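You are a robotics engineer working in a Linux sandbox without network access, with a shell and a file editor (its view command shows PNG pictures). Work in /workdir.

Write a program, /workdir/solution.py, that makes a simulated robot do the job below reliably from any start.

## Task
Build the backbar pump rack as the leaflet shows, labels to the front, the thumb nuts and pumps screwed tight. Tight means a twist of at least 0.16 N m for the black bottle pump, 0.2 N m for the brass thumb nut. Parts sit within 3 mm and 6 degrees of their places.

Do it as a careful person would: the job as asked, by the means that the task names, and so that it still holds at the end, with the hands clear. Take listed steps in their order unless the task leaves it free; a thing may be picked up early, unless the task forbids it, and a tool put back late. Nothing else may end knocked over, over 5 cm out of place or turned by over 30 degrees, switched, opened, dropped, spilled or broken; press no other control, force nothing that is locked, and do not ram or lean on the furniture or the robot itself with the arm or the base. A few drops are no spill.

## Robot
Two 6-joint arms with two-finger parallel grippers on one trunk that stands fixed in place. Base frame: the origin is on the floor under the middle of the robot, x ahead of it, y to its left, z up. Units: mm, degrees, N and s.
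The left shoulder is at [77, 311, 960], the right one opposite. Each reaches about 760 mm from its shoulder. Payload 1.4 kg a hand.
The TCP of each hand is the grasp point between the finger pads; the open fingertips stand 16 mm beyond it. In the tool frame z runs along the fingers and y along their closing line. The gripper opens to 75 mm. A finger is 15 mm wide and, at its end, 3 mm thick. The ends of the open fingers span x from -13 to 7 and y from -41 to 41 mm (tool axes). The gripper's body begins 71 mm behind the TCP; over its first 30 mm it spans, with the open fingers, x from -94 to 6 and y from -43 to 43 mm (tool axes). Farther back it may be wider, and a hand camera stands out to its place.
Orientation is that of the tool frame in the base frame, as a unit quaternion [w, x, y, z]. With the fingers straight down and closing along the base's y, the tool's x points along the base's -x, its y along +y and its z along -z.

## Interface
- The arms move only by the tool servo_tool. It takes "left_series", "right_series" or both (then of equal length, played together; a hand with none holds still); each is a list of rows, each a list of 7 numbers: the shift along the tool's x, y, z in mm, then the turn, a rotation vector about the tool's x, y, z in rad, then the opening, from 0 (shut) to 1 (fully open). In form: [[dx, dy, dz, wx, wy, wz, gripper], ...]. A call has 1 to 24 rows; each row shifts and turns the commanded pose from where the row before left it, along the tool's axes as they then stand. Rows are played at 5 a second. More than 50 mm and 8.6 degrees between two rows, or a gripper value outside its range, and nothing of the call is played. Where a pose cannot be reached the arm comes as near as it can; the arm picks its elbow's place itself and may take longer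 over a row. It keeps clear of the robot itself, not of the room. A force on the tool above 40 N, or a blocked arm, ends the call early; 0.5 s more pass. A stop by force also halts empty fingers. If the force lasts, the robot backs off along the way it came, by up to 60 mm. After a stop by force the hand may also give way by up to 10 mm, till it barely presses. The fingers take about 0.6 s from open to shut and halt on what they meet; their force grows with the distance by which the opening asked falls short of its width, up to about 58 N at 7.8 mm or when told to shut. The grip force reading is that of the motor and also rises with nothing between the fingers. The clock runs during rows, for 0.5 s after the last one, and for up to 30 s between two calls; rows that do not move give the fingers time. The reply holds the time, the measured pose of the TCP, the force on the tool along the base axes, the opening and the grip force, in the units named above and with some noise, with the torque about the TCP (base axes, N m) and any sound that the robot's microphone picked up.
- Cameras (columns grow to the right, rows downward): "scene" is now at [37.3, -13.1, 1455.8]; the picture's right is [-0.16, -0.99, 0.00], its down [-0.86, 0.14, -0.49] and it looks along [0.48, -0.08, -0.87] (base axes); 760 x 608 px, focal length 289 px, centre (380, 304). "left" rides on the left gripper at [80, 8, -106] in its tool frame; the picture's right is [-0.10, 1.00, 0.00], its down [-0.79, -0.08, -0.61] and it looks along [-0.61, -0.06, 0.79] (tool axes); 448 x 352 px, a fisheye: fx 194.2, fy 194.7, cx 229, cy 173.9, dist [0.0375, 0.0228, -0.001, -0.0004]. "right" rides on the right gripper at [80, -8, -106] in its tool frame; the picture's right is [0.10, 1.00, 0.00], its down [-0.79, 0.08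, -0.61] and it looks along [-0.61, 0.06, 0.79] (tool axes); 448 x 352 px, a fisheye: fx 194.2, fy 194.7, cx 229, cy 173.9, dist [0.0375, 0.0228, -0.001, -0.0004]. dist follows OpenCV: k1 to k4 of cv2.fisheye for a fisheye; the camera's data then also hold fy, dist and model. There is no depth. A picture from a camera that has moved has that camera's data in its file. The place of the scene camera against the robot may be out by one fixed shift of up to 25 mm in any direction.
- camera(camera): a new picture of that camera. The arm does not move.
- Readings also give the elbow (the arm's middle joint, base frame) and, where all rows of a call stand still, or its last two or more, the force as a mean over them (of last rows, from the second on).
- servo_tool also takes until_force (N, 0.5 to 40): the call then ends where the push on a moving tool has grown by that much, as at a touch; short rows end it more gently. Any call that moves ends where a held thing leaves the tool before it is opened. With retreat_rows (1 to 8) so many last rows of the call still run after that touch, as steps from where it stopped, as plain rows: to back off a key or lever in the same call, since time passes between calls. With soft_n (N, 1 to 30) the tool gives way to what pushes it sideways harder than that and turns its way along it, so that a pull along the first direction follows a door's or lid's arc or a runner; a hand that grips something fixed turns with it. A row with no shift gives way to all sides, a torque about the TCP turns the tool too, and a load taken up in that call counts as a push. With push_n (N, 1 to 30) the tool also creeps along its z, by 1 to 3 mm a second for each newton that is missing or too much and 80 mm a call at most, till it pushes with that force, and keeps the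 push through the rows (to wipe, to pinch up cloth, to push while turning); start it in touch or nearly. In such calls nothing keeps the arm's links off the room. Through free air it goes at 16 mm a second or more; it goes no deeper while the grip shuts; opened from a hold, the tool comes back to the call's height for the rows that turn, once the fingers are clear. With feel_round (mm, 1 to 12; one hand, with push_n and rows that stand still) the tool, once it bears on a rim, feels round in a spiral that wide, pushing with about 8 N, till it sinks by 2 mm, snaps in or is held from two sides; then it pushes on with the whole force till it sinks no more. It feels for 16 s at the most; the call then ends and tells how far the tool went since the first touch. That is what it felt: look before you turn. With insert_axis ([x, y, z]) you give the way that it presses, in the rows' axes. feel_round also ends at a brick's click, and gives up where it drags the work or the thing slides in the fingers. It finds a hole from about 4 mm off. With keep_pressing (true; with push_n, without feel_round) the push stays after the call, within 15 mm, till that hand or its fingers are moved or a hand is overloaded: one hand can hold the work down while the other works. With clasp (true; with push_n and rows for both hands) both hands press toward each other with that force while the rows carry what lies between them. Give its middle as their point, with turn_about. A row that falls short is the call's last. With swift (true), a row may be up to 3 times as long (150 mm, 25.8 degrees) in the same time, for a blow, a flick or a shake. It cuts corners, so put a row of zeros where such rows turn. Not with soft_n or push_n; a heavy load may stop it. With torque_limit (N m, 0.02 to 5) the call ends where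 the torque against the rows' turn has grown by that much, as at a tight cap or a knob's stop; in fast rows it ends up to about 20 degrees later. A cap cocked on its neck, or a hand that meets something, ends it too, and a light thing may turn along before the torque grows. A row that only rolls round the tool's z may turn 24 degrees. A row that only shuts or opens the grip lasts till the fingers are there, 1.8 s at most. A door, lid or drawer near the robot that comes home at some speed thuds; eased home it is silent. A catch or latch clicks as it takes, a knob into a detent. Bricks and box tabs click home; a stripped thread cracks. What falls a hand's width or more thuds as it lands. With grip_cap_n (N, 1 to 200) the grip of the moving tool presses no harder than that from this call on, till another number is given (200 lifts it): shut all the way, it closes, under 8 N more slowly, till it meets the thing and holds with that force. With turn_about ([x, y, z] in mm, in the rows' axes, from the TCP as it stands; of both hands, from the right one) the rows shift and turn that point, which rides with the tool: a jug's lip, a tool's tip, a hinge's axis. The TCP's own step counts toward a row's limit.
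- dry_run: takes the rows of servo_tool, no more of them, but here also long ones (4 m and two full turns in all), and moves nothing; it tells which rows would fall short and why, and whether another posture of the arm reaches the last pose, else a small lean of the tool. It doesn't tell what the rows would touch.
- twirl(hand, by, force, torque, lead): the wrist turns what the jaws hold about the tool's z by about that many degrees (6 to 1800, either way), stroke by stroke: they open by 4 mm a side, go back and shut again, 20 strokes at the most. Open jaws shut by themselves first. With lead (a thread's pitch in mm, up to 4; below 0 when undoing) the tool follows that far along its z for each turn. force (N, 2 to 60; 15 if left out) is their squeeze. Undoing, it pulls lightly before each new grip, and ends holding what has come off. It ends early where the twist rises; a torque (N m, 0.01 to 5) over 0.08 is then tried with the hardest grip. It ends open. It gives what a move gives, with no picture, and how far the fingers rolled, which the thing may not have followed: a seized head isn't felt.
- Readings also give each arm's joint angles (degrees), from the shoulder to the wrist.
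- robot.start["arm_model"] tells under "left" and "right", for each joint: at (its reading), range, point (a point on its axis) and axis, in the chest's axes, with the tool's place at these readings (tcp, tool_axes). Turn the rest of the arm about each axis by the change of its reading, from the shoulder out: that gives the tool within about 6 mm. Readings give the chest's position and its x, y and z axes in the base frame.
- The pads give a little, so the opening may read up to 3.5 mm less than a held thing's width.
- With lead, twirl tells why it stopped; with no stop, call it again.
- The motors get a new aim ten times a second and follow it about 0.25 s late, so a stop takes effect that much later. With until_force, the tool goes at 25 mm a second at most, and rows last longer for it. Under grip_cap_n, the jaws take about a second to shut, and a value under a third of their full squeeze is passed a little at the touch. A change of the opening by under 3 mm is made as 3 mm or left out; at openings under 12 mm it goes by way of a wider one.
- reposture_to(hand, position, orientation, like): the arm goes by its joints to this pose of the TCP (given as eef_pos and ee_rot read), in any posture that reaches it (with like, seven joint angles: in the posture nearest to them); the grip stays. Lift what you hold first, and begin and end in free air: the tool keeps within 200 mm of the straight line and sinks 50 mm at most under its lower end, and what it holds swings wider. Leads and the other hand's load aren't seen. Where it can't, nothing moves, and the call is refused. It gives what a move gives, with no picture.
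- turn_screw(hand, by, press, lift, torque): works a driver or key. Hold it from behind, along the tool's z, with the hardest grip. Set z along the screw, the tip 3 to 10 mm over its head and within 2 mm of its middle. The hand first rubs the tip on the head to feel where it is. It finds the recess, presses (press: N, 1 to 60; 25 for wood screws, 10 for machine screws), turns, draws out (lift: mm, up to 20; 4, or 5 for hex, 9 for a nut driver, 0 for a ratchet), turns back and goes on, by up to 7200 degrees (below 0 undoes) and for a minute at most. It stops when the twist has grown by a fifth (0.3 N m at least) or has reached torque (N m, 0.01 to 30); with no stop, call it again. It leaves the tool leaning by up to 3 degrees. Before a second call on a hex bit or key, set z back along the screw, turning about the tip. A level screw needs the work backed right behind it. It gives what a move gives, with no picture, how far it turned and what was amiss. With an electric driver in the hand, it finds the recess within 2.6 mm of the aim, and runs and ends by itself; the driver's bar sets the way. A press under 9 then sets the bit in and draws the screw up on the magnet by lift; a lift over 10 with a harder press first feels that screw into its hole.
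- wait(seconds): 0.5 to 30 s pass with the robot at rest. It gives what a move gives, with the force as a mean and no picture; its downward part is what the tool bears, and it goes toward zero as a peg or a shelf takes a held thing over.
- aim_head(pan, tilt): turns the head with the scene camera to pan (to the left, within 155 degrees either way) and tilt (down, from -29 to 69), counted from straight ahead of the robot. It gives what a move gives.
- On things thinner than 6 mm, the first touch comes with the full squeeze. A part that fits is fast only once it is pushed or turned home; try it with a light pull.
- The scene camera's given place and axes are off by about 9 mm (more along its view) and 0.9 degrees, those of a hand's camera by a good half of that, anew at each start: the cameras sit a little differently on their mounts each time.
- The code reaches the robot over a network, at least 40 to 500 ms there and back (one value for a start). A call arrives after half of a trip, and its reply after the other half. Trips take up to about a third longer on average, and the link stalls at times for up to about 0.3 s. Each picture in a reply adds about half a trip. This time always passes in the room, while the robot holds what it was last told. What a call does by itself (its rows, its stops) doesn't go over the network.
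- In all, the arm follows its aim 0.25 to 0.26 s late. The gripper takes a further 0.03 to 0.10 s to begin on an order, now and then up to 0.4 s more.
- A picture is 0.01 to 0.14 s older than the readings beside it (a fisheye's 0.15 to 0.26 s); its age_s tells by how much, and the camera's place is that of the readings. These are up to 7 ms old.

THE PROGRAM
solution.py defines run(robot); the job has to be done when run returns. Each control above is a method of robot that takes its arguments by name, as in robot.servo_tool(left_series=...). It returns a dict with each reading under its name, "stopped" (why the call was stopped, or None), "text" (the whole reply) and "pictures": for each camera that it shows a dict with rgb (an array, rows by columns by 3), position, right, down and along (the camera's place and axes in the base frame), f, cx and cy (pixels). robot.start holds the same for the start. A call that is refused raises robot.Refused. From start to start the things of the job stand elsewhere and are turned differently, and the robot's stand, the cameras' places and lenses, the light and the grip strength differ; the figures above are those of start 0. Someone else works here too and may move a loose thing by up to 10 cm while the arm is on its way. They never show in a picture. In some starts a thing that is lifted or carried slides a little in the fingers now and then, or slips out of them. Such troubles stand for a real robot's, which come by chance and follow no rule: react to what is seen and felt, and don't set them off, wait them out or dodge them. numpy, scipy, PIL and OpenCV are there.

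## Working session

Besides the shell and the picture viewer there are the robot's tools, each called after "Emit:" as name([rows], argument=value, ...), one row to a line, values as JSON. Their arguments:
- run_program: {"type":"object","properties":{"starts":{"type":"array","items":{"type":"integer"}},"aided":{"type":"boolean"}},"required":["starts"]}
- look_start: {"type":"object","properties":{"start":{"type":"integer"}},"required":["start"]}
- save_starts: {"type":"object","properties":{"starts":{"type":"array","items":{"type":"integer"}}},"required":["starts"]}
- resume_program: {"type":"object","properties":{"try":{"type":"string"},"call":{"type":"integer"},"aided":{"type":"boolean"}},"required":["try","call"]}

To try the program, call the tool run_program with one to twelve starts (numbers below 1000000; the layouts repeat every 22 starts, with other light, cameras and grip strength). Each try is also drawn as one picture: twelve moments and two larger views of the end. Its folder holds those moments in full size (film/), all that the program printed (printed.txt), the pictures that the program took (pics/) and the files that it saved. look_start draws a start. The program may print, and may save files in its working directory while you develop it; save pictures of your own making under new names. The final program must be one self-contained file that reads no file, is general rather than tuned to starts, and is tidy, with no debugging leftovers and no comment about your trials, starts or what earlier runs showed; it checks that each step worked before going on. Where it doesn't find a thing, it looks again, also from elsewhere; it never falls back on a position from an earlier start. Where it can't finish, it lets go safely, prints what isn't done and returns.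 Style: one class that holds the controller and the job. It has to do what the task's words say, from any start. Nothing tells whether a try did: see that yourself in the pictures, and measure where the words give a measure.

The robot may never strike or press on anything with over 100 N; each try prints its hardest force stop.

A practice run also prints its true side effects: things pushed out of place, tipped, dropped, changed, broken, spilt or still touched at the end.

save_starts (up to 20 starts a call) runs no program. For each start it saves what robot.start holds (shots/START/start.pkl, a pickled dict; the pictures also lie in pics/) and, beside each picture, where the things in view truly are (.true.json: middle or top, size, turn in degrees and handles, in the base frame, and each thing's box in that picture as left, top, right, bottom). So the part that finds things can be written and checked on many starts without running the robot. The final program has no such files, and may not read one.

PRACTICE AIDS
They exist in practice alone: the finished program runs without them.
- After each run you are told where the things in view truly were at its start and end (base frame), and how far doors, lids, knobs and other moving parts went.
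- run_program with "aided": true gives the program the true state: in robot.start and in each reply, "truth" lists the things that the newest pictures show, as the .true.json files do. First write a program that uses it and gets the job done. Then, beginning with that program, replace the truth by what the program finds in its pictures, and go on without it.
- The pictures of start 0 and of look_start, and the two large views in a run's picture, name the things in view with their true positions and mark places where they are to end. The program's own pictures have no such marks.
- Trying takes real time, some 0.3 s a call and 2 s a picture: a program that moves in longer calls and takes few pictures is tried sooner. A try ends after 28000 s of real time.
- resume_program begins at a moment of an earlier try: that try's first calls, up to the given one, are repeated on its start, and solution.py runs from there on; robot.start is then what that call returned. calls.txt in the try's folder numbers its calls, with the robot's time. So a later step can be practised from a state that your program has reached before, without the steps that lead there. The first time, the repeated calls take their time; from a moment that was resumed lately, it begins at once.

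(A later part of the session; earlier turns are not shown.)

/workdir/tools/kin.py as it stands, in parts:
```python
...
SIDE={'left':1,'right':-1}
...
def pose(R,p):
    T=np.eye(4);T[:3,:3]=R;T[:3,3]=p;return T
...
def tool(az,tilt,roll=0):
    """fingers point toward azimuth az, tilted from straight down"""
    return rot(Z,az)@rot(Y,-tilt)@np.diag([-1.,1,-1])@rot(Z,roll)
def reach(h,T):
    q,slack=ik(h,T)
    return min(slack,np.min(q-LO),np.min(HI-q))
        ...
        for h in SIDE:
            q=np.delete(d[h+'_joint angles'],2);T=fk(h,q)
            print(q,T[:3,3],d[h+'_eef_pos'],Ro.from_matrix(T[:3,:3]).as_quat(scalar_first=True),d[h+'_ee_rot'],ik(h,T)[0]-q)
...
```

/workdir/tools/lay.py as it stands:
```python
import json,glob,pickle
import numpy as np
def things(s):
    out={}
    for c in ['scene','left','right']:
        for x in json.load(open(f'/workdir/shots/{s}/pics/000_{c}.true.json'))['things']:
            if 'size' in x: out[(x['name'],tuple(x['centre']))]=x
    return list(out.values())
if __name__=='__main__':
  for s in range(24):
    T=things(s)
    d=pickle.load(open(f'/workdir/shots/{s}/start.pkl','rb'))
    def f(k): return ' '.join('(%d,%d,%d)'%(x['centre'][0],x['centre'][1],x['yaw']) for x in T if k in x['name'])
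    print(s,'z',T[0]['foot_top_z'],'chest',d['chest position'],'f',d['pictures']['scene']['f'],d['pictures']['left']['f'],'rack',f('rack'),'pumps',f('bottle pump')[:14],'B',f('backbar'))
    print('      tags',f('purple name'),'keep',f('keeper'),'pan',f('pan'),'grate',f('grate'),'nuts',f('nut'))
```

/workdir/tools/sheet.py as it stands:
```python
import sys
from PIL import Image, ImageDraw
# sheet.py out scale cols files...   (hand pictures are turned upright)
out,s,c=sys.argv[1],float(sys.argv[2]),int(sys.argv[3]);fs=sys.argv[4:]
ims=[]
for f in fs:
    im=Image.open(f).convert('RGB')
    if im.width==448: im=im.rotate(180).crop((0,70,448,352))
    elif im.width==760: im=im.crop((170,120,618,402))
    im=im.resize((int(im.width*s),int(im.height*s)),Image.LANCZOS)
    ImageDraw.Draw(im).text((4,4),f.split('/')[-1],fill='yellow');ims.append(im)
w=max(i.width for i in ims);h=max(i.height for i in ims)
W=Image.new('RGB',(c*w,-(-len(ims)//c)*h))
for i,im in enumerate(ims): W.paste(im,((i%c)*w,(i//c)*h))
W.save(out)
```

View /workdir/v/a.png

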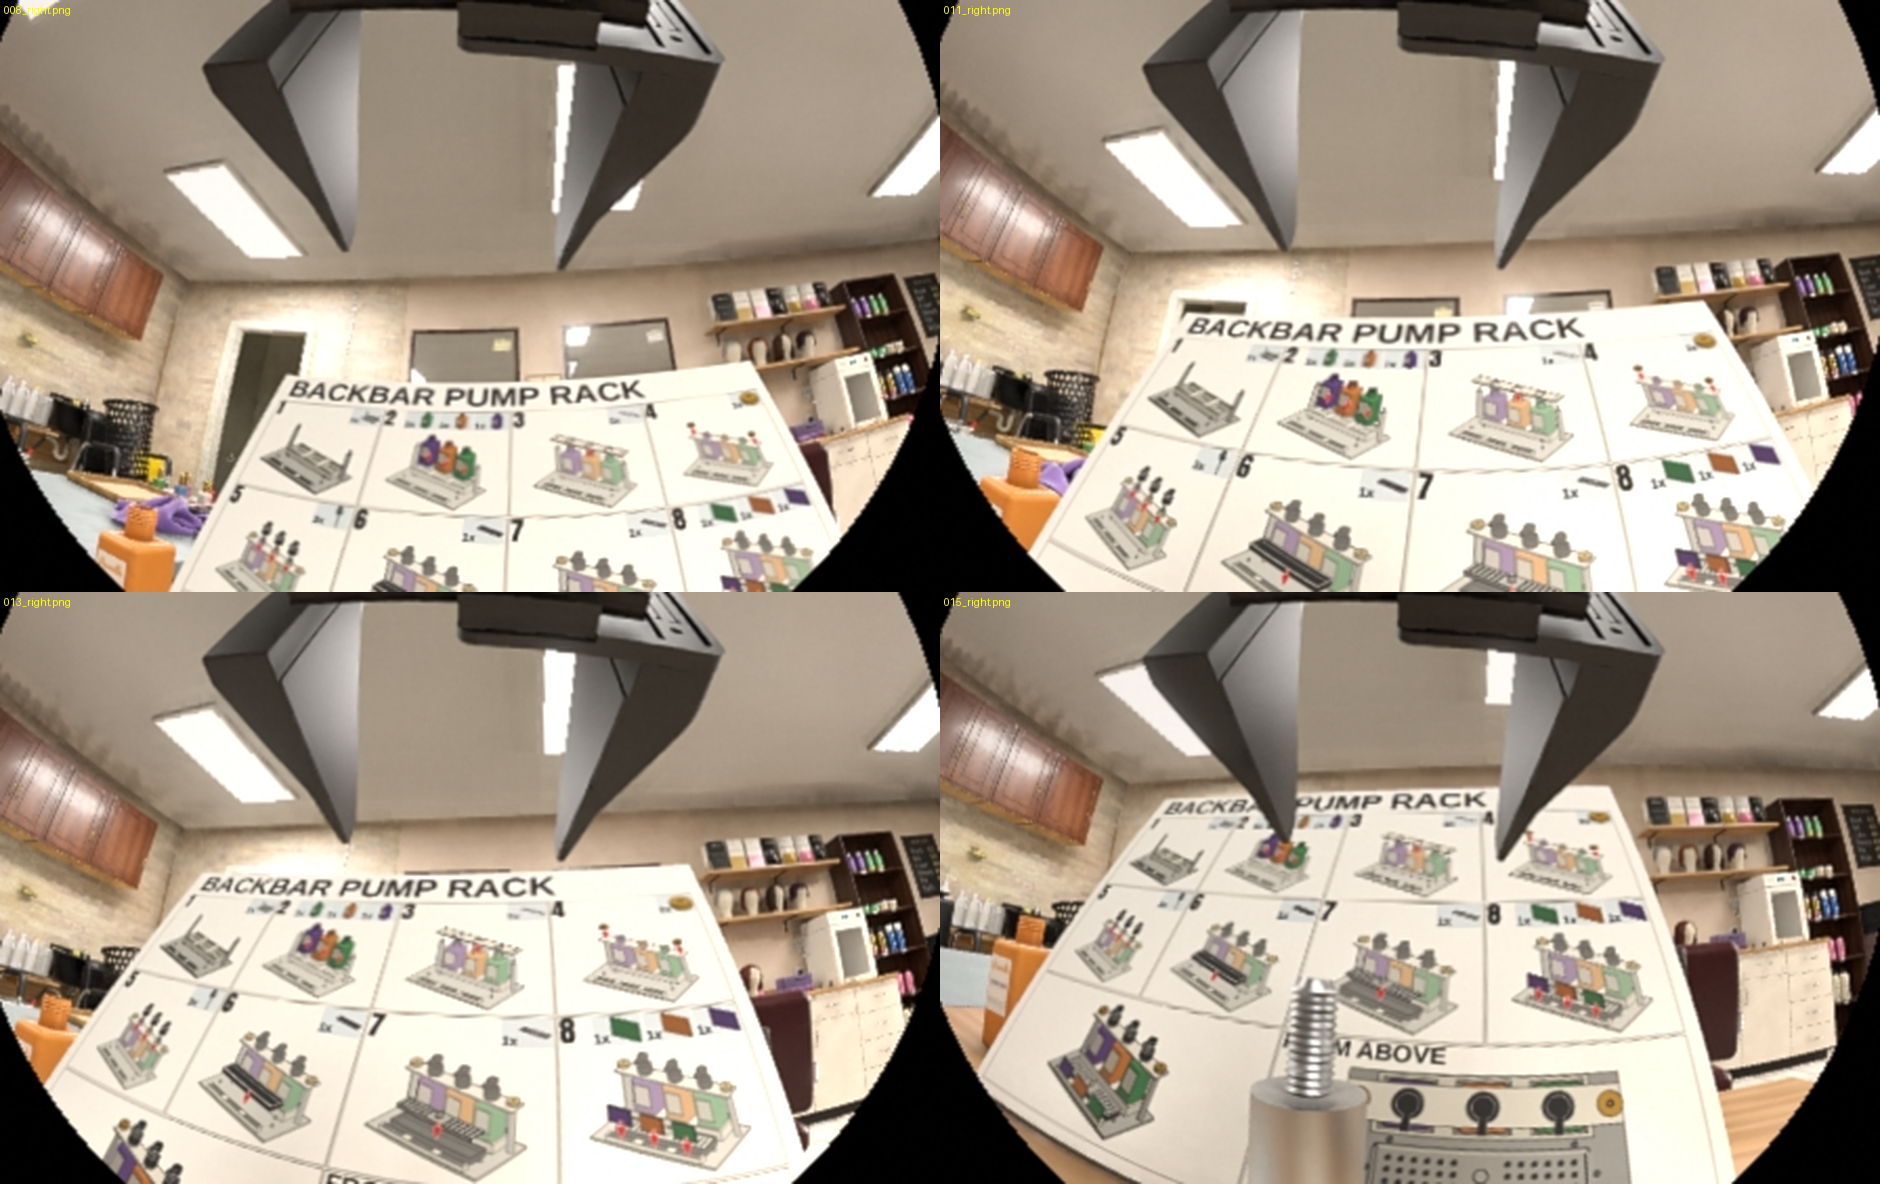

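View /workdir/v/b.png

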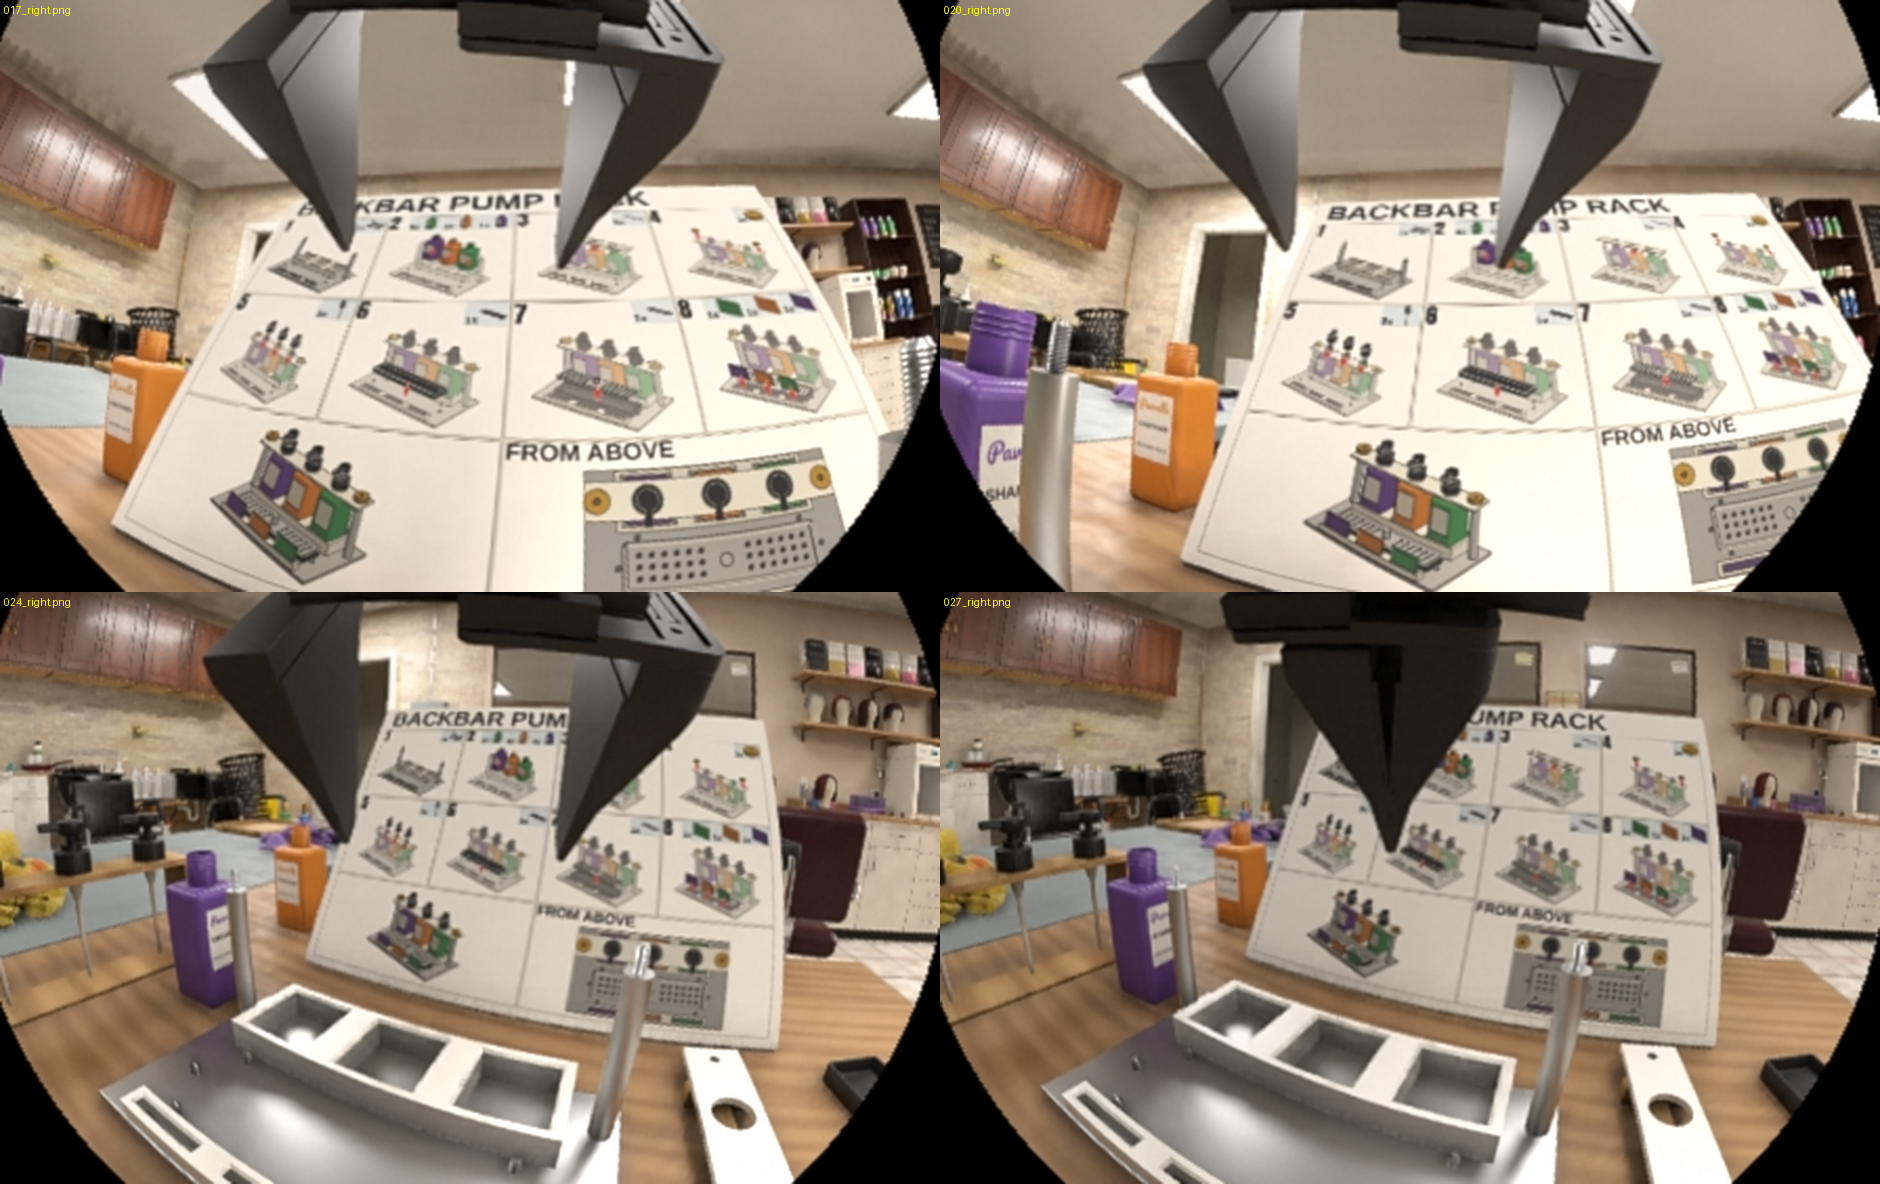

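```bash
cd /workdir
cat > tools/dev.py <<'E'
import time,pickle
np.set_printoptions(precision=2,suppress=True,linewidth=170)
class J:
    def __init__(s,robot):
        s.r=robot;s.last=robot.start;s.log=[]
        s.cmd={h:s.meas(h) for h in SIDE};s.g={h:1. for h in SIDE}
    def meas(s,h):
        return pose(Ro.from_quat(s.last[h+'_ee_rot'],scalar_first=True).as_matrix(),s.last[h+'_eef_pos'])
    def go(s,h,T,g=None,step=40,rest=1,turn=8,**kw):
        if g is not None: s.g[h]=g
        A=s.cmd[h];w=Ro.from_matrix(A[:3,:3].T@T[:3,:3]).as_rotvec();d=T[:3,3]-A[:3,3]
        n=int(max(1,np.ceil(np.linalg.norm(d)/step),np.ceil(np.degrees(np.linalg.norm(w))/turn)))
        rows=[];R=A[:3,:3]
        for i in range(n):
            rows.append([*map(float,R.T@d/n),*map(float,w/n),s.g[h]]);R=R@Ro.from_rotvec(w/n).as_matrix()
        rows+=[[0]*6+[s.g[h]]]*rest
        for i in range(0,len(rows),24):
            s.last=s.r.servo_tool(**{h+'_series':rows[i:i+24]},**kw)
        s.cmd[h]=T
        s.log.append(dict(kind='move',h=h,cmd=T,**{k:v for k,v in s.last.items() if k!='pictures'}))
        if s.last['stopped']: print('STOP',s.last['stopped'])
    def pic(s,c):
        r=s.r.camera(camera=c)
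        s.log.append(dict(kind='pic',h=c,pic=dict(r['pictures'][c]),truth=r.get('truth'),read={k:v for k,v in s.last.items() if k not in('pictures','truth')},cmd=dict(s.cmd)))
        return r
    def save(s): pickle.dump(s.log,open('log.pkl','wb'))
E
cat > tools/ex2.py <<'E'
def run(robot):
    j=J(robot);rng=np.random.default_rng(1)
    for h in SIDE: j.go(h,pose(tool(40*SIDE[h],10),[250,480*SIDE[h],1000]))
    T=j.pic('scene')['truth']
    rack=np.array([t['centre'] for t in T if 'rack' in t['name']][0])
    for h in ['right','left']:
        s=SIDE[h];P=[]
        while len(P)<36:
            tilt=rng.uniform(5,62);az=rng.uniform(-50,50)-20*s;roll=rng.uniform(-25,25)*(rng.random()<.4)
            R=tool(az,tilt,roll)
            aim=rack+[rng.uniform(-120,80),rng.uniform(-150,150)+s*120,-30]
            cam=aim-R@np.array([-.25,0,.97])*rng.uniform(190,330)
            p=cam-R@[80,0,-106]
            low=min(cam[2]-25,p[2]-35)
            if low<(905 if h=='left' else 895) or p[0]>rack[0]+90 or abs(p[1])>450 or p[1]*s<-100 or p[0]<300: continue
            if reach(h,pose(R,p))<8: continue
            P.append(pose(R,p))
        while P:
            c=j.cmd[h]
            k=int(np.argmin([np.linalg.norm(Q[:3,3]-c[:3,3])+200*np.linalg.norm(Q[:3,:3]-c[:3,:3]) for Q in P]))
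            j.go(h,P.pop(k));j.pic(h)
        j.go(h,pose(tool(40*SIDE[h],10),[250,480*SIDE[h],1000]))
    j.save()
E
cat > mk.sh <<'E'
#!/bin/bash
cd /workdir; (sed '/^if __name__/,$d' tools/kin.py; cat tools/dev.py; cat "$@") > solution.py
E
chmod +x mk.sh; ./mk.sh tools/ex2.py
```

```text
(no output)
```

Emit:
run_program(starts=[13,1,8], aided=true)

```text
start 13: the program crashed; ended at 6 s after 3 calls; force stops 0; side effects: none; picture: runs/005_start13/film.png
truly, at the start (base frame, mm): purple backbar bottle middle [581.0, 200.0, 801.0], turned -176.0 degrees; purple name tag middle [378.0, 48.0, 763.0], turned -81.0 degrees; orange backbar bottle middle [753.0, 249.0, 801.0], turned -90.0 degrees; orange name tag middle [389.0, -23.0, 763.0], turned -81.0 degrees; green backbar bottle middle [356.0, 267.0, 801.0], turned 14.0 degrees; green name tag middle [366.0, 119.0, 763.0], turned -81.0 degrees; white keeper plate middle [511.0, -185.0, 756.0], turned 2.0 degrees; black drip pan middle [549.0, -311.0, 748.0], turned -170.0 degrees; steel drip grate middle [559.0, -389.0, 752.0], turned -180.0 degrees; black bottle pump middle [429.0, 298.0, 816.0], turned -90.0 degrees; black bottle pump middle [504.0, 298.0, 816.0], turned -90.0 degrees; black bottle pump middle [579.0, 298.0, 816.0], turned -90.0 degrees; brass thumb nut middle [345.0, -233.0, 746.0], turned 2.0 degrees; brass thumb nut middle [399.0, -274.0, 746.0], turned -88.0 degrees; wooden tag holder middle [378.0, 48.0, 748.0], turned -81.0 degrees; steel pump rack middle [524.0, 15.0, 801.0], turned -90.0 degrees
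truly, at the end (base frame, mm): purple backbar bottle middle [581.0, 200.0, 801.0], turned -176.0 degrees; purple name tag middle [378.0, 48.0, 763.0], turned -81.0 degrees; orange backbar bottle middle [753.0, 249.0, 801.0], turned -90.0 degrees; orange name tag middle [389.0, -23.0, 763.0], turned -81.0 degrees; green backbar bottle middle [356.0, 267.0, 801.0], turned 14.0 degrees; green name tag middle [366.0, 119.0, 763.0], turned -81.0 degrees; white keeper plate middle [511.0, -185.0, 756.0], turned 2.0 degrees; black drip pan middle [549.0, -311.0, 748.0], turned -170.0 degrees; steel drip grate middle [559.0, -389.0, 752.0], turned -180.0 degrees; black bottle pump middle [429.0, 298.0, 816.0], turned -90.0 degrees; black bottle pump middle [504.0, 298.0, 816.0], turned -90.0 degrees; black bottle pump middle [579.0, 298.0, 816.0], turned -90.0 degrees; brass thumb nut middle [345.0, -233.0, 746.0], turned 2.0 degrees; brass thumb nut middle [399.0, -274.0, 746.0], turned -88.0 degrees; small yellow t-shirt middle [488.0, 608.0, 770.0], its own corners (two of the hem, then the upper outer ends) [[472.0, 643.0, 748.0], [470.0, 616.0, 741.0], [402.0, 551.0, 741.0], [588.0, 637.0, 741.0]], the middle of its top edge [513.0, 566.0, 741.0], 21% lying open
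Traceback (most recent call last):
  File "solution.py", line 71, in run
    rack=np.array([t['centre'] for t in T if 'rack' in t['name']][0])
                  ~~~~~~~~~~~~~~~~~~~~~~~~~~~~~~~~~~~~~~~~~~~~~~~^^^
IndexError: list index out of range

start 1: the program crashed; ended at 5 s after 3 calls; force stops 0; side effects: none; picture: runs/005_start1/film.png
truly, at the start (base frame, mm): purple backbar bottle middle [544.0, 145.0, 801.0], turned -5.0 degrees; purple name tag middle [352.0, 23.0, 763.0], turned -97.0 degrees; orange backbar bottle middle [641.0, 284.0, 801.0], turned -100.0 degrees; orange name tag middle [343.0, -48.0, 763.0], turned -97.0 degrees; green backbar bottle middle [446.0, 326.0, 801.0], turned -152.0 degrees; green name tag middle [360.0, 95.0, 763.0], turned -97.0 degrees; white keeper plate middle [421.0, -215.0, 756.0], turned -2.0 degrees; black drip pan middle [566.0, -313.0, 748.0], turned 2.0 degrees; steel drip grate middle [507.0, -420.0, 752.0], turned -7.0 degrees; black bottle pump middle [379.0, 248.0, 816.0], turned -90.0 degrees; black bottle pump middle [454.0, 248.0, 816.0], turned -90.0 degrees; black bottle pump middle [529.0, 248.0, 816.0], turned -90.0 degrees; brass thumb nut middle [301.0, -325.0, 746.0], turned -99.0 degrees; brass thumb nut middle [356.0, -314.0, 746.0], turned -72.0 degrees; wooden plate rest middle [421.0, -215.0, 747.0], turned -92.0 degrees; small yellow t-shirt middle [438.0, 558.0, 770.0], its own corners (two of the hem, then the upper outer ends) [[422.0, 593.0, 748.0], [420.0, 566.0, 741.0], [352.0, 501.0, 741.0], [538.0, 587.0, 741.0]], the middle of its top edge [463.0, 516.0, 741.0], 21% lying open
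truly, at the end (base frame, mm): purple backbar bottle middle [544.0, 145.0, 801.0], turned -5.0 degrees; purple name tag middle [352.0, 23.0, 763.0], turned -97.0 degrees; orange backbar bottle middle [641.0, 284.0, 801.0], turned -100.0 degrees; orange name tag middle [343.0, -48.0, 763.0], turned -97.0 degrees; green backbar bottle middle [446.0, 326.0, 801.0], turned -152.0 degrees; green name tag middle [360.0, 95.0, 763.0], turned -97.0 degrees; white keeper plate middle [421.0, -215.0, 756.0], turned -2.0 degrees; black drip pan middle [566.0, -313.0, 748.0], turned 2.0 degrees; steel drip grate middle [507.0, -420.0, 752.0], turned -7.0 degrees; black bottle pump middle [379.0, 248.0, 816.0], turned -90.0 degrees; black bottle pump middle [454.0, 248.0, 816.0], turned -90.0 degrees; black bottle pump middle [529.0, 248.0, 816.0], turned -90.0 degrees; brass thumb nut middle [301.0, -325.0, 746.0], turned -99.0 degrees; brass thumb nut middle [356.0, -314.0, 746.0], turned -72.0 degrees; small yellow t-shirt middle [438.0, 558.0, 770.0], its own corners (two of the hem, then the upper outer ends) [[422.0, 593.0, 748.0], [420.0, 566.0, 741.0], [352.0, 501.0, 741.0], [538.0, 587.0, 741.0]], the middle of its top edge [463.0, 516.0, 741.0], 21% lying open; wooden plate rest middle [421.0, -215.0, 747.0], turned -92.0 degrees
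Traceback (most recent call last):
  File "solution.py", line 71, in run
    rack=np.array([t['centre'] for t in T if 'rack' in t['name']][0])
                  ~~~~~~~~~~~~~~~~~~~~~~~~~~~~~~~~~~~~~~~~~~~~~~~^^^
IndexError: list index out of range

start 8: the program crashed; ended at 5 s after 3 calls; force stops 0; side effects: none; picture: runs/005_start8/film.png
truly, at the start (base frame, mm): purple backbar bottle middle [562.0, 200.0, 801.0], turned -99.0 degrees; purple name tag middle [394.0, 52.0, 763.0], turned -100.0 degrees; orange backbar bottle middle [581.0, 376.0, 801.0], turned 179.0 degrees; orange name tag middle [382.0, -19.0, 763.0], turned -100.0 degrees; green backbar bottle middle [414.0, 219.0, 801.0], turned -129.0 degrees; green name tag middle [406.0, 123.0, 763.0], turned -100.0 degrees; white keeper plate middle [498.0, -166.0, 756.0], turned 5.0 degrees; black drip pan middle [580.0, -245.0, 748.0], turned 1.0 degrees; steel drip grate middle [518.0, -364.0, 752.0], turned -23.0 degrees; black bottle pump middle [429.0, 298.0, 816.0], turned -90.0 degrees; black bottle pump middle [504.0, 298.0, 816.0], turned -90.0 degrees; black bottle pump middle [579.0, 298.0, 816.0], turned -90.0 degrees; brass thumb nut middle [396.0, -233.0, 746.0], turned -88.0 degrees; brass thumb nut middle [367.0, -323.0, 746.0], turned -63.0 degrees; small yellow t-shirt middle [488.0, 608.0, 770.0], its own corners (two of the hem, then the upper outer ends) [[472.0, 643.0, 748.0], [470.0, 616.0, 741.0], [402.0, 551.0, 741.0], [588.0, 637.0, 741.0]], the middle of its top edge [513.0, 566.0, 741.0], 21% lying open
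truly, at the end (base frame, mm): purple backbar bottle middle [562.0, 200.0, 801.0], turned -99.0 degrees; purple name tag middle [394.0, 52.0, 763.0], turned -100.0 degrees; orange backbar bottle middle [581.0, 376.0, 801.0], turned 179.0 degrees; orange name tag middle [382.0, -19.0, 763.0], turned -100.0 degrees; green backbar bottle middle [414.0, 219.0, 801.0], turned -129.0 degrees; green name tag middle [406.0, 123.0, 763.0], turned -100.0 degrees; white keeper plate middle [498.0, -166.0, 756.0], turned 5.0 degrees; black drip pan middle [580.0, -245.0, 748.0], turned 1.0 degrees; steel drip grate middle [518.0, -364.0, 752.0], turned -23.0 degrees; black bottle pump middle [429.0, 298.0, 816.0], turned -90.0 degrees; black bottle pump middle [504.0, 298.0, 816.0], turned -90.0 degrees; black bottle pump middle [579.0, 298.0, 816.0], turned -90.0 degrees; brass thumb nut middle [396.0, -233.0, 746.0], turned -88.0 degrees; brass thumb nut middle [367.0, -323.0, 746.0], turned -63.0 degrees; small yellow t-shirt middle [488.0, 608.0, 770.0], its own corners (two of the hem, then the upper outer ends) [[472.0, 643.0, 748.0], [470.0, 616.0, 741.0], [402.0, 551.0, 741.0], [588.0, 637.0, 741.0]], the middle of its top edge [513.0, 566.0, 741.0], 21% lying open
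Traceback (most recent call last):
  File "solution.py", line 71, in run
    rack=np.array([t['centre'] for t in T if 'rack' in t['name']][0])
                  ~~~~~~~~~~~~~~~~~~~~~~~~~~~~~~~~~~~~~~~~~~~~~~~^^^
IndexError: list index out of range
```

```bash
ls /workdir/runs /workdir/runs/*_start8
```

```text
/workdir/runs:
002_start1
004_start13
005_start1
005_start13
005_start8

/workdir/runs/005_start8:
calls.txt
film
film.png
pics
printed.txt
solution.py
```

```bash
cd /workdir; sed -i "s/rack=np.array(\[t\['centre'\] for t in T if 'rack' in t\['name'\]\]\[0\])/rack=np.array(min(t['centre'] for t in T if 'bottle pump' in t['name']))+[95,-283,-15]/" tools/ex2.py; ./mk.sh tools/ex2.py
```

```text
(no output)
```

Emit:
run_program(starts=[13,1], aided=true)

```text
start 13: the program ran to its end; ended at 121 s after 149 calls; force stops 0; side effects: none; picture: runs/006_start13/film.png
truly, at the start (base frame, mm): purple backbar bottle middle [581.0, 200.0, 801.0], turned -176.0 degrees; purple name tag middle [378.0, 48.0, 763.0], turned -81.0 degrees; orange backbar bottle middle [753.0, 249.0, 801.0], turned -90.0 degrees; orange name tag middle [389.0, -23.0, 763.0], turned -81.0 degrees; green backbar bottle middle [356.0, 267.0, 801.0], turned 14.0 degrees; green name tag middle [366.0, 119.0, 763.0], turned -81.0 degrees; white keeper plate middle [511.0, -185.0, 756.0], turned 2.0 degrees; black drip pan middle [549.0, -311.0, 748.0], turned -170.0 degrees; steel drip grate middle [559.0, -389.0, 752.0], turned -180.0 degrees; black bottle pump middle [429.0, 298.0, 816.0], turned -90.0 degrees; black bottle pump middle [504.0, 298.0, 816.0], turned -90.0 degrees; black bottle pump middle [579.0, 298.0, 816.0], turned -90.0 degrees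; brass thumb nut middle [345.0, -233.0, 746.0], turned 2.0 degrees; brass thumb nut middle [399.0, -274.0, 746.0], turned -88.0 degrees; wooden tag holder middle [378.0, 48.0, 748.0], turned -81.0 degrees; steel pump rack middle [524.0, 15.0, 801.0], turned -90.0 degrees
truly, at the end (base frame, mm): purple backbar bottle middle [581.0, 200.0, 801.0], turned -176.0 degrees; purple name tag middle [378.0, 48.0, 763.0], turned -81.0 degrees; orange backbar bottle middle [753.0, 249.0, 801.0], turned -90.0 degrees; orange name tag middle [389.0, -23.0, 763.0], turned -81.0 degrees; green backbar bottle middle [356.0, 267.0, 801.0], turned 14.0 degrees; green name tag middle [366.0, 119.0, 763.0], turned -81.0 degrees; white keeper plate middle [511.0, -185.0, 756.0], turned 2.0 degrees; black drip pan middle [549.0, -311.0, 748.0], turned -170.0 degrees; steel drip grate middle [559.0, -389.0, 752.0], turned -180.0 degrees; black bottle pump middle [429.0, 298.0, 816.0], turned -90.0 degrees; black bottle pump middle [504.0, 298.0, 816.0], turned -90.0 degrees; black bottle pump middle [579.0, 298.0, 816.0], turned -90.0 degrees; brass thumb nut middle [345.0, -233.0, 746.0], turned 2.0 degrees; brass thumb nut middle [399.0, -274.0, 746.0], turned -88.0 degrees; small yellow t-shirt middle [488.0, 608.0, 770.0], its own corners (two of the hem, then the upper outer ends) [[472.0, 643.0, 748.0], [470.0, 616.0, 741.0], [402.0, 551.0, 741.0], [588.0, 637.0, 741.0]], the middle of its top edge [513.0, 566.0, 741.0], 21% lying open

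start 1: the program ran to its end; ended at 139 s after 149 calls; force stops 0; side effects: none; picture: runs/006_start1/film.png
truly, at the start (base frame, mm): purple backbar bottle middle [544.0, 145.0, 801.0], turned -5.0 degrees; purple name tag middle [352.0, 23.0, 763.0], turned -97.0 degrees; orange backbar bottle middle [641.0, 284.0, 801.0], turned -100.0 degrees; orange name tag middle [343.0, -48.0, 763.0], turned -97.0 degrees; green backbar bottle middle [446.0, 326.0, 801.0], turned -152.0 degrees; green name tag middle [360.0, 95.0, 763.0], turned -97.0 degrees; white keeper plate middle [421.0, -215.0, 756.0], turned -2.0 degrees; black drip pan middle [566.0, -313.0, 748.0], turned 2.0 degrees; steel drip grate middle [507.0, -420.0, 752.0], turned -7.0 degrees; black bottle pump middle [379.0, 248.0, 816.0], turned -90.0 degrees; black bottle pump middle [454.0, 248.0, 816.0], turned -90.0 degrees; black bottle pump middle [529.0, 248.0, 816.0], turned -90.0 degrees; brass thumb nut middle [301.0, -325.0, 746.0], turned -99.0 degrees; brass thumb nut middle [356.0, -314.0, 746.0], turned -72.0 degrees; wooden plate rest middle [421.0, -215.0, 747.0], turned -92.0 degrees; small yellow t-shirt middle [438.0, 558.0, 770.0], its own corners (two of the hem, then the upper outer ends) [[422.0, 593.0, 748.0], [420.0, 566.0, 741.0], [352.0, 501.0, 741.0], [538.0, 587.0, 741.0]], the middle of its top edge [463.0, 516.0, 741.0], 21% lying open
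truly, at the end (base frame, mm): purple backbar bottle middle [544.0, 145.0, 801.0], turned -5.0 degrees; purple name tag middle [352.0, 23.0, 763.0], turned -97.0 degrees; orange backbar bottle middle [641.0, 284.0, 801.0], turned -100.0 degrees; orange name tag middle [343.0, -48.0, 763.0], turned -97.0 degrees; green backbar bottle middle [446.0, 326.0, 801.0], turned -152.0 degrees; green name tag middle [360.0, 95.0, 763.0], turned -97.0 degrees; white keeper plate middle [421.0, -215.0, 756.0], turned -2.0 degrees; black drip pan middle [566.0, -313.0, 748.0], turned 2.0 degrees; steel drip grate middle [507.0, -420.0, 752.0], turned -7.0 degrees; black bottle pump middle [379.0, 248.0, 816.0], turned -90.0 degrees; black bottle pump middle [454.0, 248.0, 816.0], turned -90.0 degrees; black bottle pump middle [529.0, 248.0, 816.0], turned -90.0 degrees; brass thumb nut middle [301.0, -325.0, 746.0], turned -99.0 degrees; brass thumb nut middle [356.0, -314.0, 746.0], turned -72.0 degrees; small yellow t-shirt middle [438.0, 558.0, 770.0], its own corners (two of the hem, then the upper outer ends) [[422.0, 593.0, 748.0], [420.0, 566.0, 741.0], [352.0, 501.0, 741.0], [538.0, 587.0, 741.0]], the middle of its top edge [463.0, 516.0, 741.0], 21% lying open; wooden plate rest middle [421.0, -215.0, 747.0], turned -92.0 degrees
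```

```bash
ls -l --time-style=full-iso /workdir/runs/006*
```

```text
/workdir/runs/006_start1:
total 36824
-rw-r--r-- 1 agent agent     2912 1970-01-01 00:00:00.000000000 +0000 calls.txt
drwxr-xr-x 2 agent agent     4096 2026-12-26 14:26:26.670152386 +0000 film
-rw-r--r-- 1 agent agent  1656358 1970-01-01 00:00:00.000000000 +0000 film.png
-rw-r--r-- 1 agent agent 36026262 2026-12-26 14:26:15.470151914 +0000 log.pkl
drwxr-xr-x 2 agent agent     4096 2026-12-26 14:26:10.830608472 +0000 pics
-rw-r--r-- 1 agent agent        0 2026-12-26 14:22:23.434615956 +0000 printed.txt
-rw-r--r-- 1 agent agent     4241 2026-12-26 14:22:22.942860404 +0000 solution.py

/workdir/runs/006_start13:
total 36772
-rw-r--r-- 1 agent agent     2894 1970-01-01 00:00:00.000000000 +0000 calls.txt
drwxr-xr-x 2 agent agent     4096 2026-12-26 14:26:11.722151756 +0000 film
-rw-r--r-- 1 agent agent  1606567 1970-01-01 00:00:00.000000000 +0000 film.png
-rw-r--r-- 1 agent agent 36021614 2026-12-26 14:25:58.366151192 +0000 log.pkl
drwxr-xr-x 2 agent agent     4096 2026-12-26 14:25:54.719699479 +0000 pics
-rw-r--r-- 1 agent agent        0 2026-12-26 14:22:21.994941976 +0000 printed.txt
-rw-r--r-- 1 agent agent     4241 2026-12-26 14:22:21.463438766 +0000 solution.py
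```

```bash
cd /workdir; df -h . | tail -1; cat > tools/cam.py <<'E'
import numpy as np, cv2
from scipy.spatial.transform import Rotation as Ro
def cam_pose(p):
    R=np.array([p['right'],p['down'],p['along']],float).T
    u,_,vt=np.linalg.svd(R);T=np.eye(4);T[:3,:3]=u@vt;T[:3,3]=p['position'];return T
def project(p,P):
    P=np.asarray(P,float)
    if 'dist' not in p: return P[...,:2]/P[...,2:]*p['f']+[p['cx'],p['cy']]
    r=np.hypot(P[...,0],P[...,1])+1e-9;t=np.arctan2(r,P[...,2]);t2=t*t;k=p['dist']
    d=t*(1+t2*(k[0]+t2*(k[1]+t2*(k[2]+t2*k[3]))))/r
    return P[...,:2]*d[...,None]*[p['f'],p['fy']]+[p['cx'],p['cy']]
def rays(p,uv):
    m=(np.asarray(uv,float)-[p['cx'],p['cy']])/[p['f'],p.get('fy',p['f'])]
    d=np.linalg.norm(m,axis=-1)+1e-9
    if 'dist' in p:
        k=p['dist'];t=d.copy()
        for _ in range(8):
            t2=t*t;t=d/(1+t2*(k[0]+t2*(k[1]+t2*(k[2]+t2*k[3]))))
    else: t=np.arctan(d)
    return np.concatenate([m*(np.sin(t)/d)[...,None],np.cos(t)[...,None]],-1)
def inv(T):
    A=np.eye(4);A[:3,:3]=T[:3,:3].T;A[:3,3]=-T[:3,:3].T@T[:3,3];return A
def tf(T,P): return np.asarray(P)@T[:3,:3].T+T[:3,3]
def exp6(v):
    T=np.eye(4);T[:3,:3]=Ro.from_rotvec(v[3:]).as_matrix();T[:3,3]=v[:3];return T
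def log6(T): return np.r_[T[:3,3],Ro.from_matrix(T[:3,:3]).as_rotvec()]
E
cat > tools/ba.py <<'E'
import sys,pickle,numpy as np,cv2
sys.path.insert(0,'/workdir/tools')
from cam import *
import scipy.sparse as sp, scipy.sparse.linalg as sl
np.set_printoptions(precision=2,suppress=True,linewidth=170)
run=sys.argv[1]
L=[e for e in pickle.load(open(run+'/log.pkl','rb')) if e['kind']=='pic' and e['h']!='scene']
masks={}
for h in ['left','right']:
    S=np.array([e['pic']['rgb'].mean(2) for e in L if e['h']==h])
    if len(S)==0: continue
    m=(np.percentile(S,60,axis=0)>95)
    m[225:,120:340]=0;m[255:]=np.where(np.abs(np.arange(448)-228)<150,0,m[255:])
    masks[h]=cv2.erode(cv2.morphologyEx(m.astype('uint8'),cv2.MORPH_OPEN,np.ones((5,5))),np.ones((9,9)))
sift=cv2.SIFT_create(1500,contrastThreshold=.015,enable_precise_upscale=True)
K=[];D=[];T=[];B=[]
for e in L:
    g=cv2.cvtColor(e['pic']['rgb'],cv2.COLOR_RGB2GRAY)
    k,d=sift.detectAndCompute(g,masks[e['h']])
    uv=np.array([a.pt for a in k]);_,ix=np.unique(uv.round(2),axis=0,return_index=True)
    uv=uv[ix];d=np.sqrt(d[ix]/d[ix].sum(1,keepdims=True))
    K.append(uv);D.append(d);T.append(cam_pose(e['pic']));B.append(rays(e['pic'],uv))
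T0=[t.copy() for t in T];n=len(L)
raw={}
for i in range(n):
    for j in range(i):
        if T[i][:3,2]@T[j][:3,2]<.6: continue
        s=D[i]@D[j].T;b=s.argmax(1);bs=s.max(1);back=s.argmax(0);s[np.arange(len(b)),b]=0
        ok=(np.sqrt(np.maximum(2-2*bs,0))<.75*np.sqrt(2-2*s.max(1)))&(back[b]==np.arange(len(b)))
        if ok.sum()>12: raw[i,j]=np.c_[np.nonzero(ok)[0],b[ok]]
def tracks(tol):
    par={}
    def find(a):
        while par.setdefault(a,a)!=a: par[a]=par[par[a]];a=par[a]
        return a
    for (i,j),m in raw.items():
        a=B[i][m[:,0]];b=B[j][m[:,1]]
        if tol>.01:
            f=(a[:,2]>.25)&(b[:,2]>.25);m=m[f];a=a[f];b=b[f]
            if len(m)<12: continue
            E,inl=cv2.findEssentialMat(a[:,:2]/a[:,2:],b[:,:2]/b[:,2:],np.eye(3),cv2.RANSAC,.999,.004)
            if E is None or inl.sum()<12: continue
            f=inl.ravel()>0;m=m[f];a=a[f];b=b[f]
        a=a@T[i][:3,:3].T;b=b@T[j][:3,:3].T;t=T[j][:3,3]-T[i][:3,3]
        nn=np.cross(t,a);nn/=np.linalg.norm(nn,axis=1)[:,None]
        for u,v in m[np.abs((nn*b).sum(1))<tol]: par[find((i,u))]=find((j,v))
    G={}
    for a in list(par): G.setdefault(find(a),[]).append(a)
    obs=[];X=[]
    for g in G.values():
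        if len(g)<3 or len({a[0] for a in g})<len(g): continue
        d=np.array([T[i][:3,:3]@B[i][u] for i,u in g]);c=np.array([T[i][:3,3] for i,u in g])
        M=np.eye(3)-d[:,:,None]*d[:,None]
        x=np.linalg.solve(M.sum(0)+1e-9*np.eye(3),np.einsum('nij,nj->i',M,c))
        dep=((x-c)*d).sum(1);err=np.linalg.norm(np.cross(x-c,d),axis=1)/np.abs(dep)
        if dep.min()<60 or err.max()>tol*1.2 or dep.max()>8000: continue
        obs+=[(i,len(X),*K[i][u]) for i,u in g];X.append(x)
    return np.array(obs),np.array(X)
def solve(obs,X,its):
    ci=obs[:,0].astype(int);pi=obs[:,1].astype(int);N=len(obs)
    right=np.array([e['h']=='right' for e in L])[ci]
    pl=[e['pic'] for e in L if e['h']=='left'] or [L[0]['pic']];pr=[e['pic'] for e in L if e['h']=='right'] or pl
    def pj(P): return np.where(right[:,None],project(pr[0],P),project(pl[0],P))
    for it in range(its):
        TT=np.array(T)[ci];P=np.einsum('nji,nj->ni',TT[:,:3,:3],X[pi]-TT[:,:3,3])
        uv=pj(P);r=obs[:,2:]-uv;e=np.linalg.norm(r,axis=1)
        Jp=np.stack([(pj(P+np.eye(3)[k]*.01)-uv)/.01 for k in range(3)],2)
        Jx=Jp@TT[:,:3,:3].transpose(0,2,1);Jc=np.concatenate([-Jp,np.cross(Jp,P[:,None,:])],2)
        c=max(.4,2*np.median(e));w=1/np.sqrt(1+(e/c)**2)/.3
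        rows=np.arange(2*N).reshape(N,2,1)
        Jm=sp.coo_matrix((np.r_[(Jc*w[:,None,None]).ravel(),(Jx*w[:,None,None]).ravel()],(np.r_[np.repeat(rows,6,2).ravel(),np.repeat(rows,3,2).ravel()],np.r_[np.broadcast_to((6*ci)[:,None,None]+np.arange(6),(N,2,6)).ravel(),np.broadcast_to((6*n+3*pi)[:,None,None]+np.arange(3),(N,2,3)).ravel()])),shape=(2*N,6*n+3*len(X))).tocsr()
        H=(Jm.T@Jm).tocsr();g=Jm.T@(r*w[:,None]).ravel()
        pw=np.tile([1/15**2]*3+[1/.1**2]*3,n);pr_=np.concatenate([log6(inv(T[i])@T0[i]) for i in range(n)])
        A=H[:6*n,:6*n].toarray()+np.diag(pw);Bm=H[:6*n,6*n:];ga=g[:6*n]+pw*pr_
        C=np.zeros((len(X),3,3));np.add.at(C,pi,(Jx.transpose(0,2,1)@Jx)*(w*w)[:,None,None])
        C+=np.eye(3)*(1e-5*np.trace(C,axis1=1,axis2=2))[:,None,None]
        Ci=sp.bsr_matrix((np.linalg.inv(C),np.arange(len(X)),np.arange(len(X)+1))).tocsr()
        dc=np.linalg.solve(A-(Bm@Ci@Bm.T).toarray(),ga-Bm@(Ci@g[6*n:]));dx=(Ci@(g[6*n:]-Bm.T@dc)).reshape(-1,3)
        dist=np.linalg.norm(X-[400,0,900],axis=1);dx*=np.minimum(1,.4*dist/(np.linalg.norm(dx,axis=1)+1e-9))[:,None]
        for i in range(n): T[i]=T[i]@exp6(dc[6*i:6*i+6])
        X=X+dx
    print('tracks',len(X),'obs',N,'median',np.median(e),'p90',np.percentile(e,90),'min obs',np.bincount(ci,minlength=n).min());return X
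for tol in [.09,.02,.006,.005]:
    obs,X=tracks(tol);X=solve(obs,X,10)
pickle.dump(dict(T=T,T0=T0,X=X,obs=obs),open(run+'/ba.pkl','wb'))
for i in range(0,n,4):
    d=log6(inv(T0[i])@T[i]);print(L[i]['h'],np.delete(L[i]['read'][L[i]['h']+'_joint angles'],2),d[:3],np.degrees(d[3:]),(obs[:,0]==i).sum())
E
time python3 tools/ba.py runs/006_start13; python3 tools/ba.py runs/006_start1 | head -4
```

```text
/dev/vda        252G  1.6G   80G   2% /
tracks 3301 obs 19534 median 0.23670209611182008 p90 0.9745631183096266 min obs 133
tracks 3369 obs 20109 median 0.22996259640367636 p90 0.9372114833439765 min obs 137
tracks 3199 obs 17720 median 0.20510370842787817 p90 0.7421873030281886 min obs 131
tracks 3079 obs 16837 median 0.19534362045156176 p90 0.6610715179282275 min obs 124
right [ 23.8   4.  106.1  50.4  99.6  25.7] [5.59 3.16 3.48] [-0.27 -3.46  2.42] 278
right [ 57.1  27.1  82.6  62.3 120.2  75.3] [9.62 0.91 5.43] [-1.05 -3.02  2.34] 156
right [19.9 25.7 82.1 45.8 87.1  0.4] [ 3.53 -0.02  2.92] [ 0.4  -3.44  2.54] 269
right [ 18.4   3.4 110.   43.7  90.8   2.4] [2.34 2.68 0.24] [-0.1  -3.24  2.6 ] 270
right [ 17.   24.4  86.1  52.9  81.  -18.1] [ 0.07  0.55 -0.43] [ 0.64 -3.37  2.92] 264
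right [ 11.2   7.5 102.   57.8  75.9 -25.5] [ 1.18  3.   -1.33] [ 0.59 -3.16  2.9 ] 193
right [ -6.1  -1.  119.6  44.   59.3 -58.2] [ 0.73  0.59 -3.63] [ 0.84 -2.68  3.37] 166
right [ 25.8  39.8  57.8  65.   77.3 -29.3] [-0.69 -0.72 -1.03] [ 0.57 -3.03  3.07] 227
right [23.2 22.9 86.8 46.2 99.7 19.6] [5.76 0.39 4.01] [ 0.05 -3.23  2.25] 301
left [ 6.8 19.5 82.7 71.5 93.2 54.7] [-11.86   0.61  -2.92] [-0.72  1.35 -2.42] 176
left [ 20.7   7.9 104.5  44.8  92.8   9.3] [-5.63  0.8  -1.83] [-1.01  2.02 -2.3 ] 196
left [  2.6  12.1  98.8  44.5  80.8 -29.9] [-1.63 -0.2  -1.67] [-0.63  2.33 -1.3 ] 255
left [ 10.1   8.   97.1  62.8  83.7 -39.7] [ 0.34 -0.86 -4.37] [-0.61  2.72 -1.31] 214
left [21.  32.6 66.6 66.7 88.4 -5. ] [-5.82 -0.9   0.25] [-0.85  1.93 -1.75] 246
left [11.4 34.2 64.7 61.  88.5  7.7] [-5.41 -0.61  0.5 ] [-0.86  2.13 -1.85] 259
left [39.7 12.8 99.6 37.6 95.   8.1] [-6.56  0.17 -1.37] [-1.11  2.14 -2.49] 215
left [ -0.3  34.7  66.2  66.3  76.  -47.8] [ 0.04 -2.37 -2.55] [-0.06  2.57 -1.  ] 252
left [  4.3  38.3  58.3  72.2  74.4 -64.4] [ 1.19 -5.16 -5.06] [ 0.11  2.73 -1.18] 124
tracks 2893 obs 15956 median 0.2772654999419738 p90 1.177375464519375 min obs 64
tracks 2964 obs 16334 median 0.2660967351523934 p90 1.0475023556319984 min obs 67
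tracks 2851 obs 14525 median 0.23218900662839606 p90 0.8231142321840408 min obs 72
tracks 2731 obs 13730 median 0.21625377884192537 p90 0.7231399320728442 min obs 71
real	0m49.896s
user	0m53.956s
sys	0m1.325s
```

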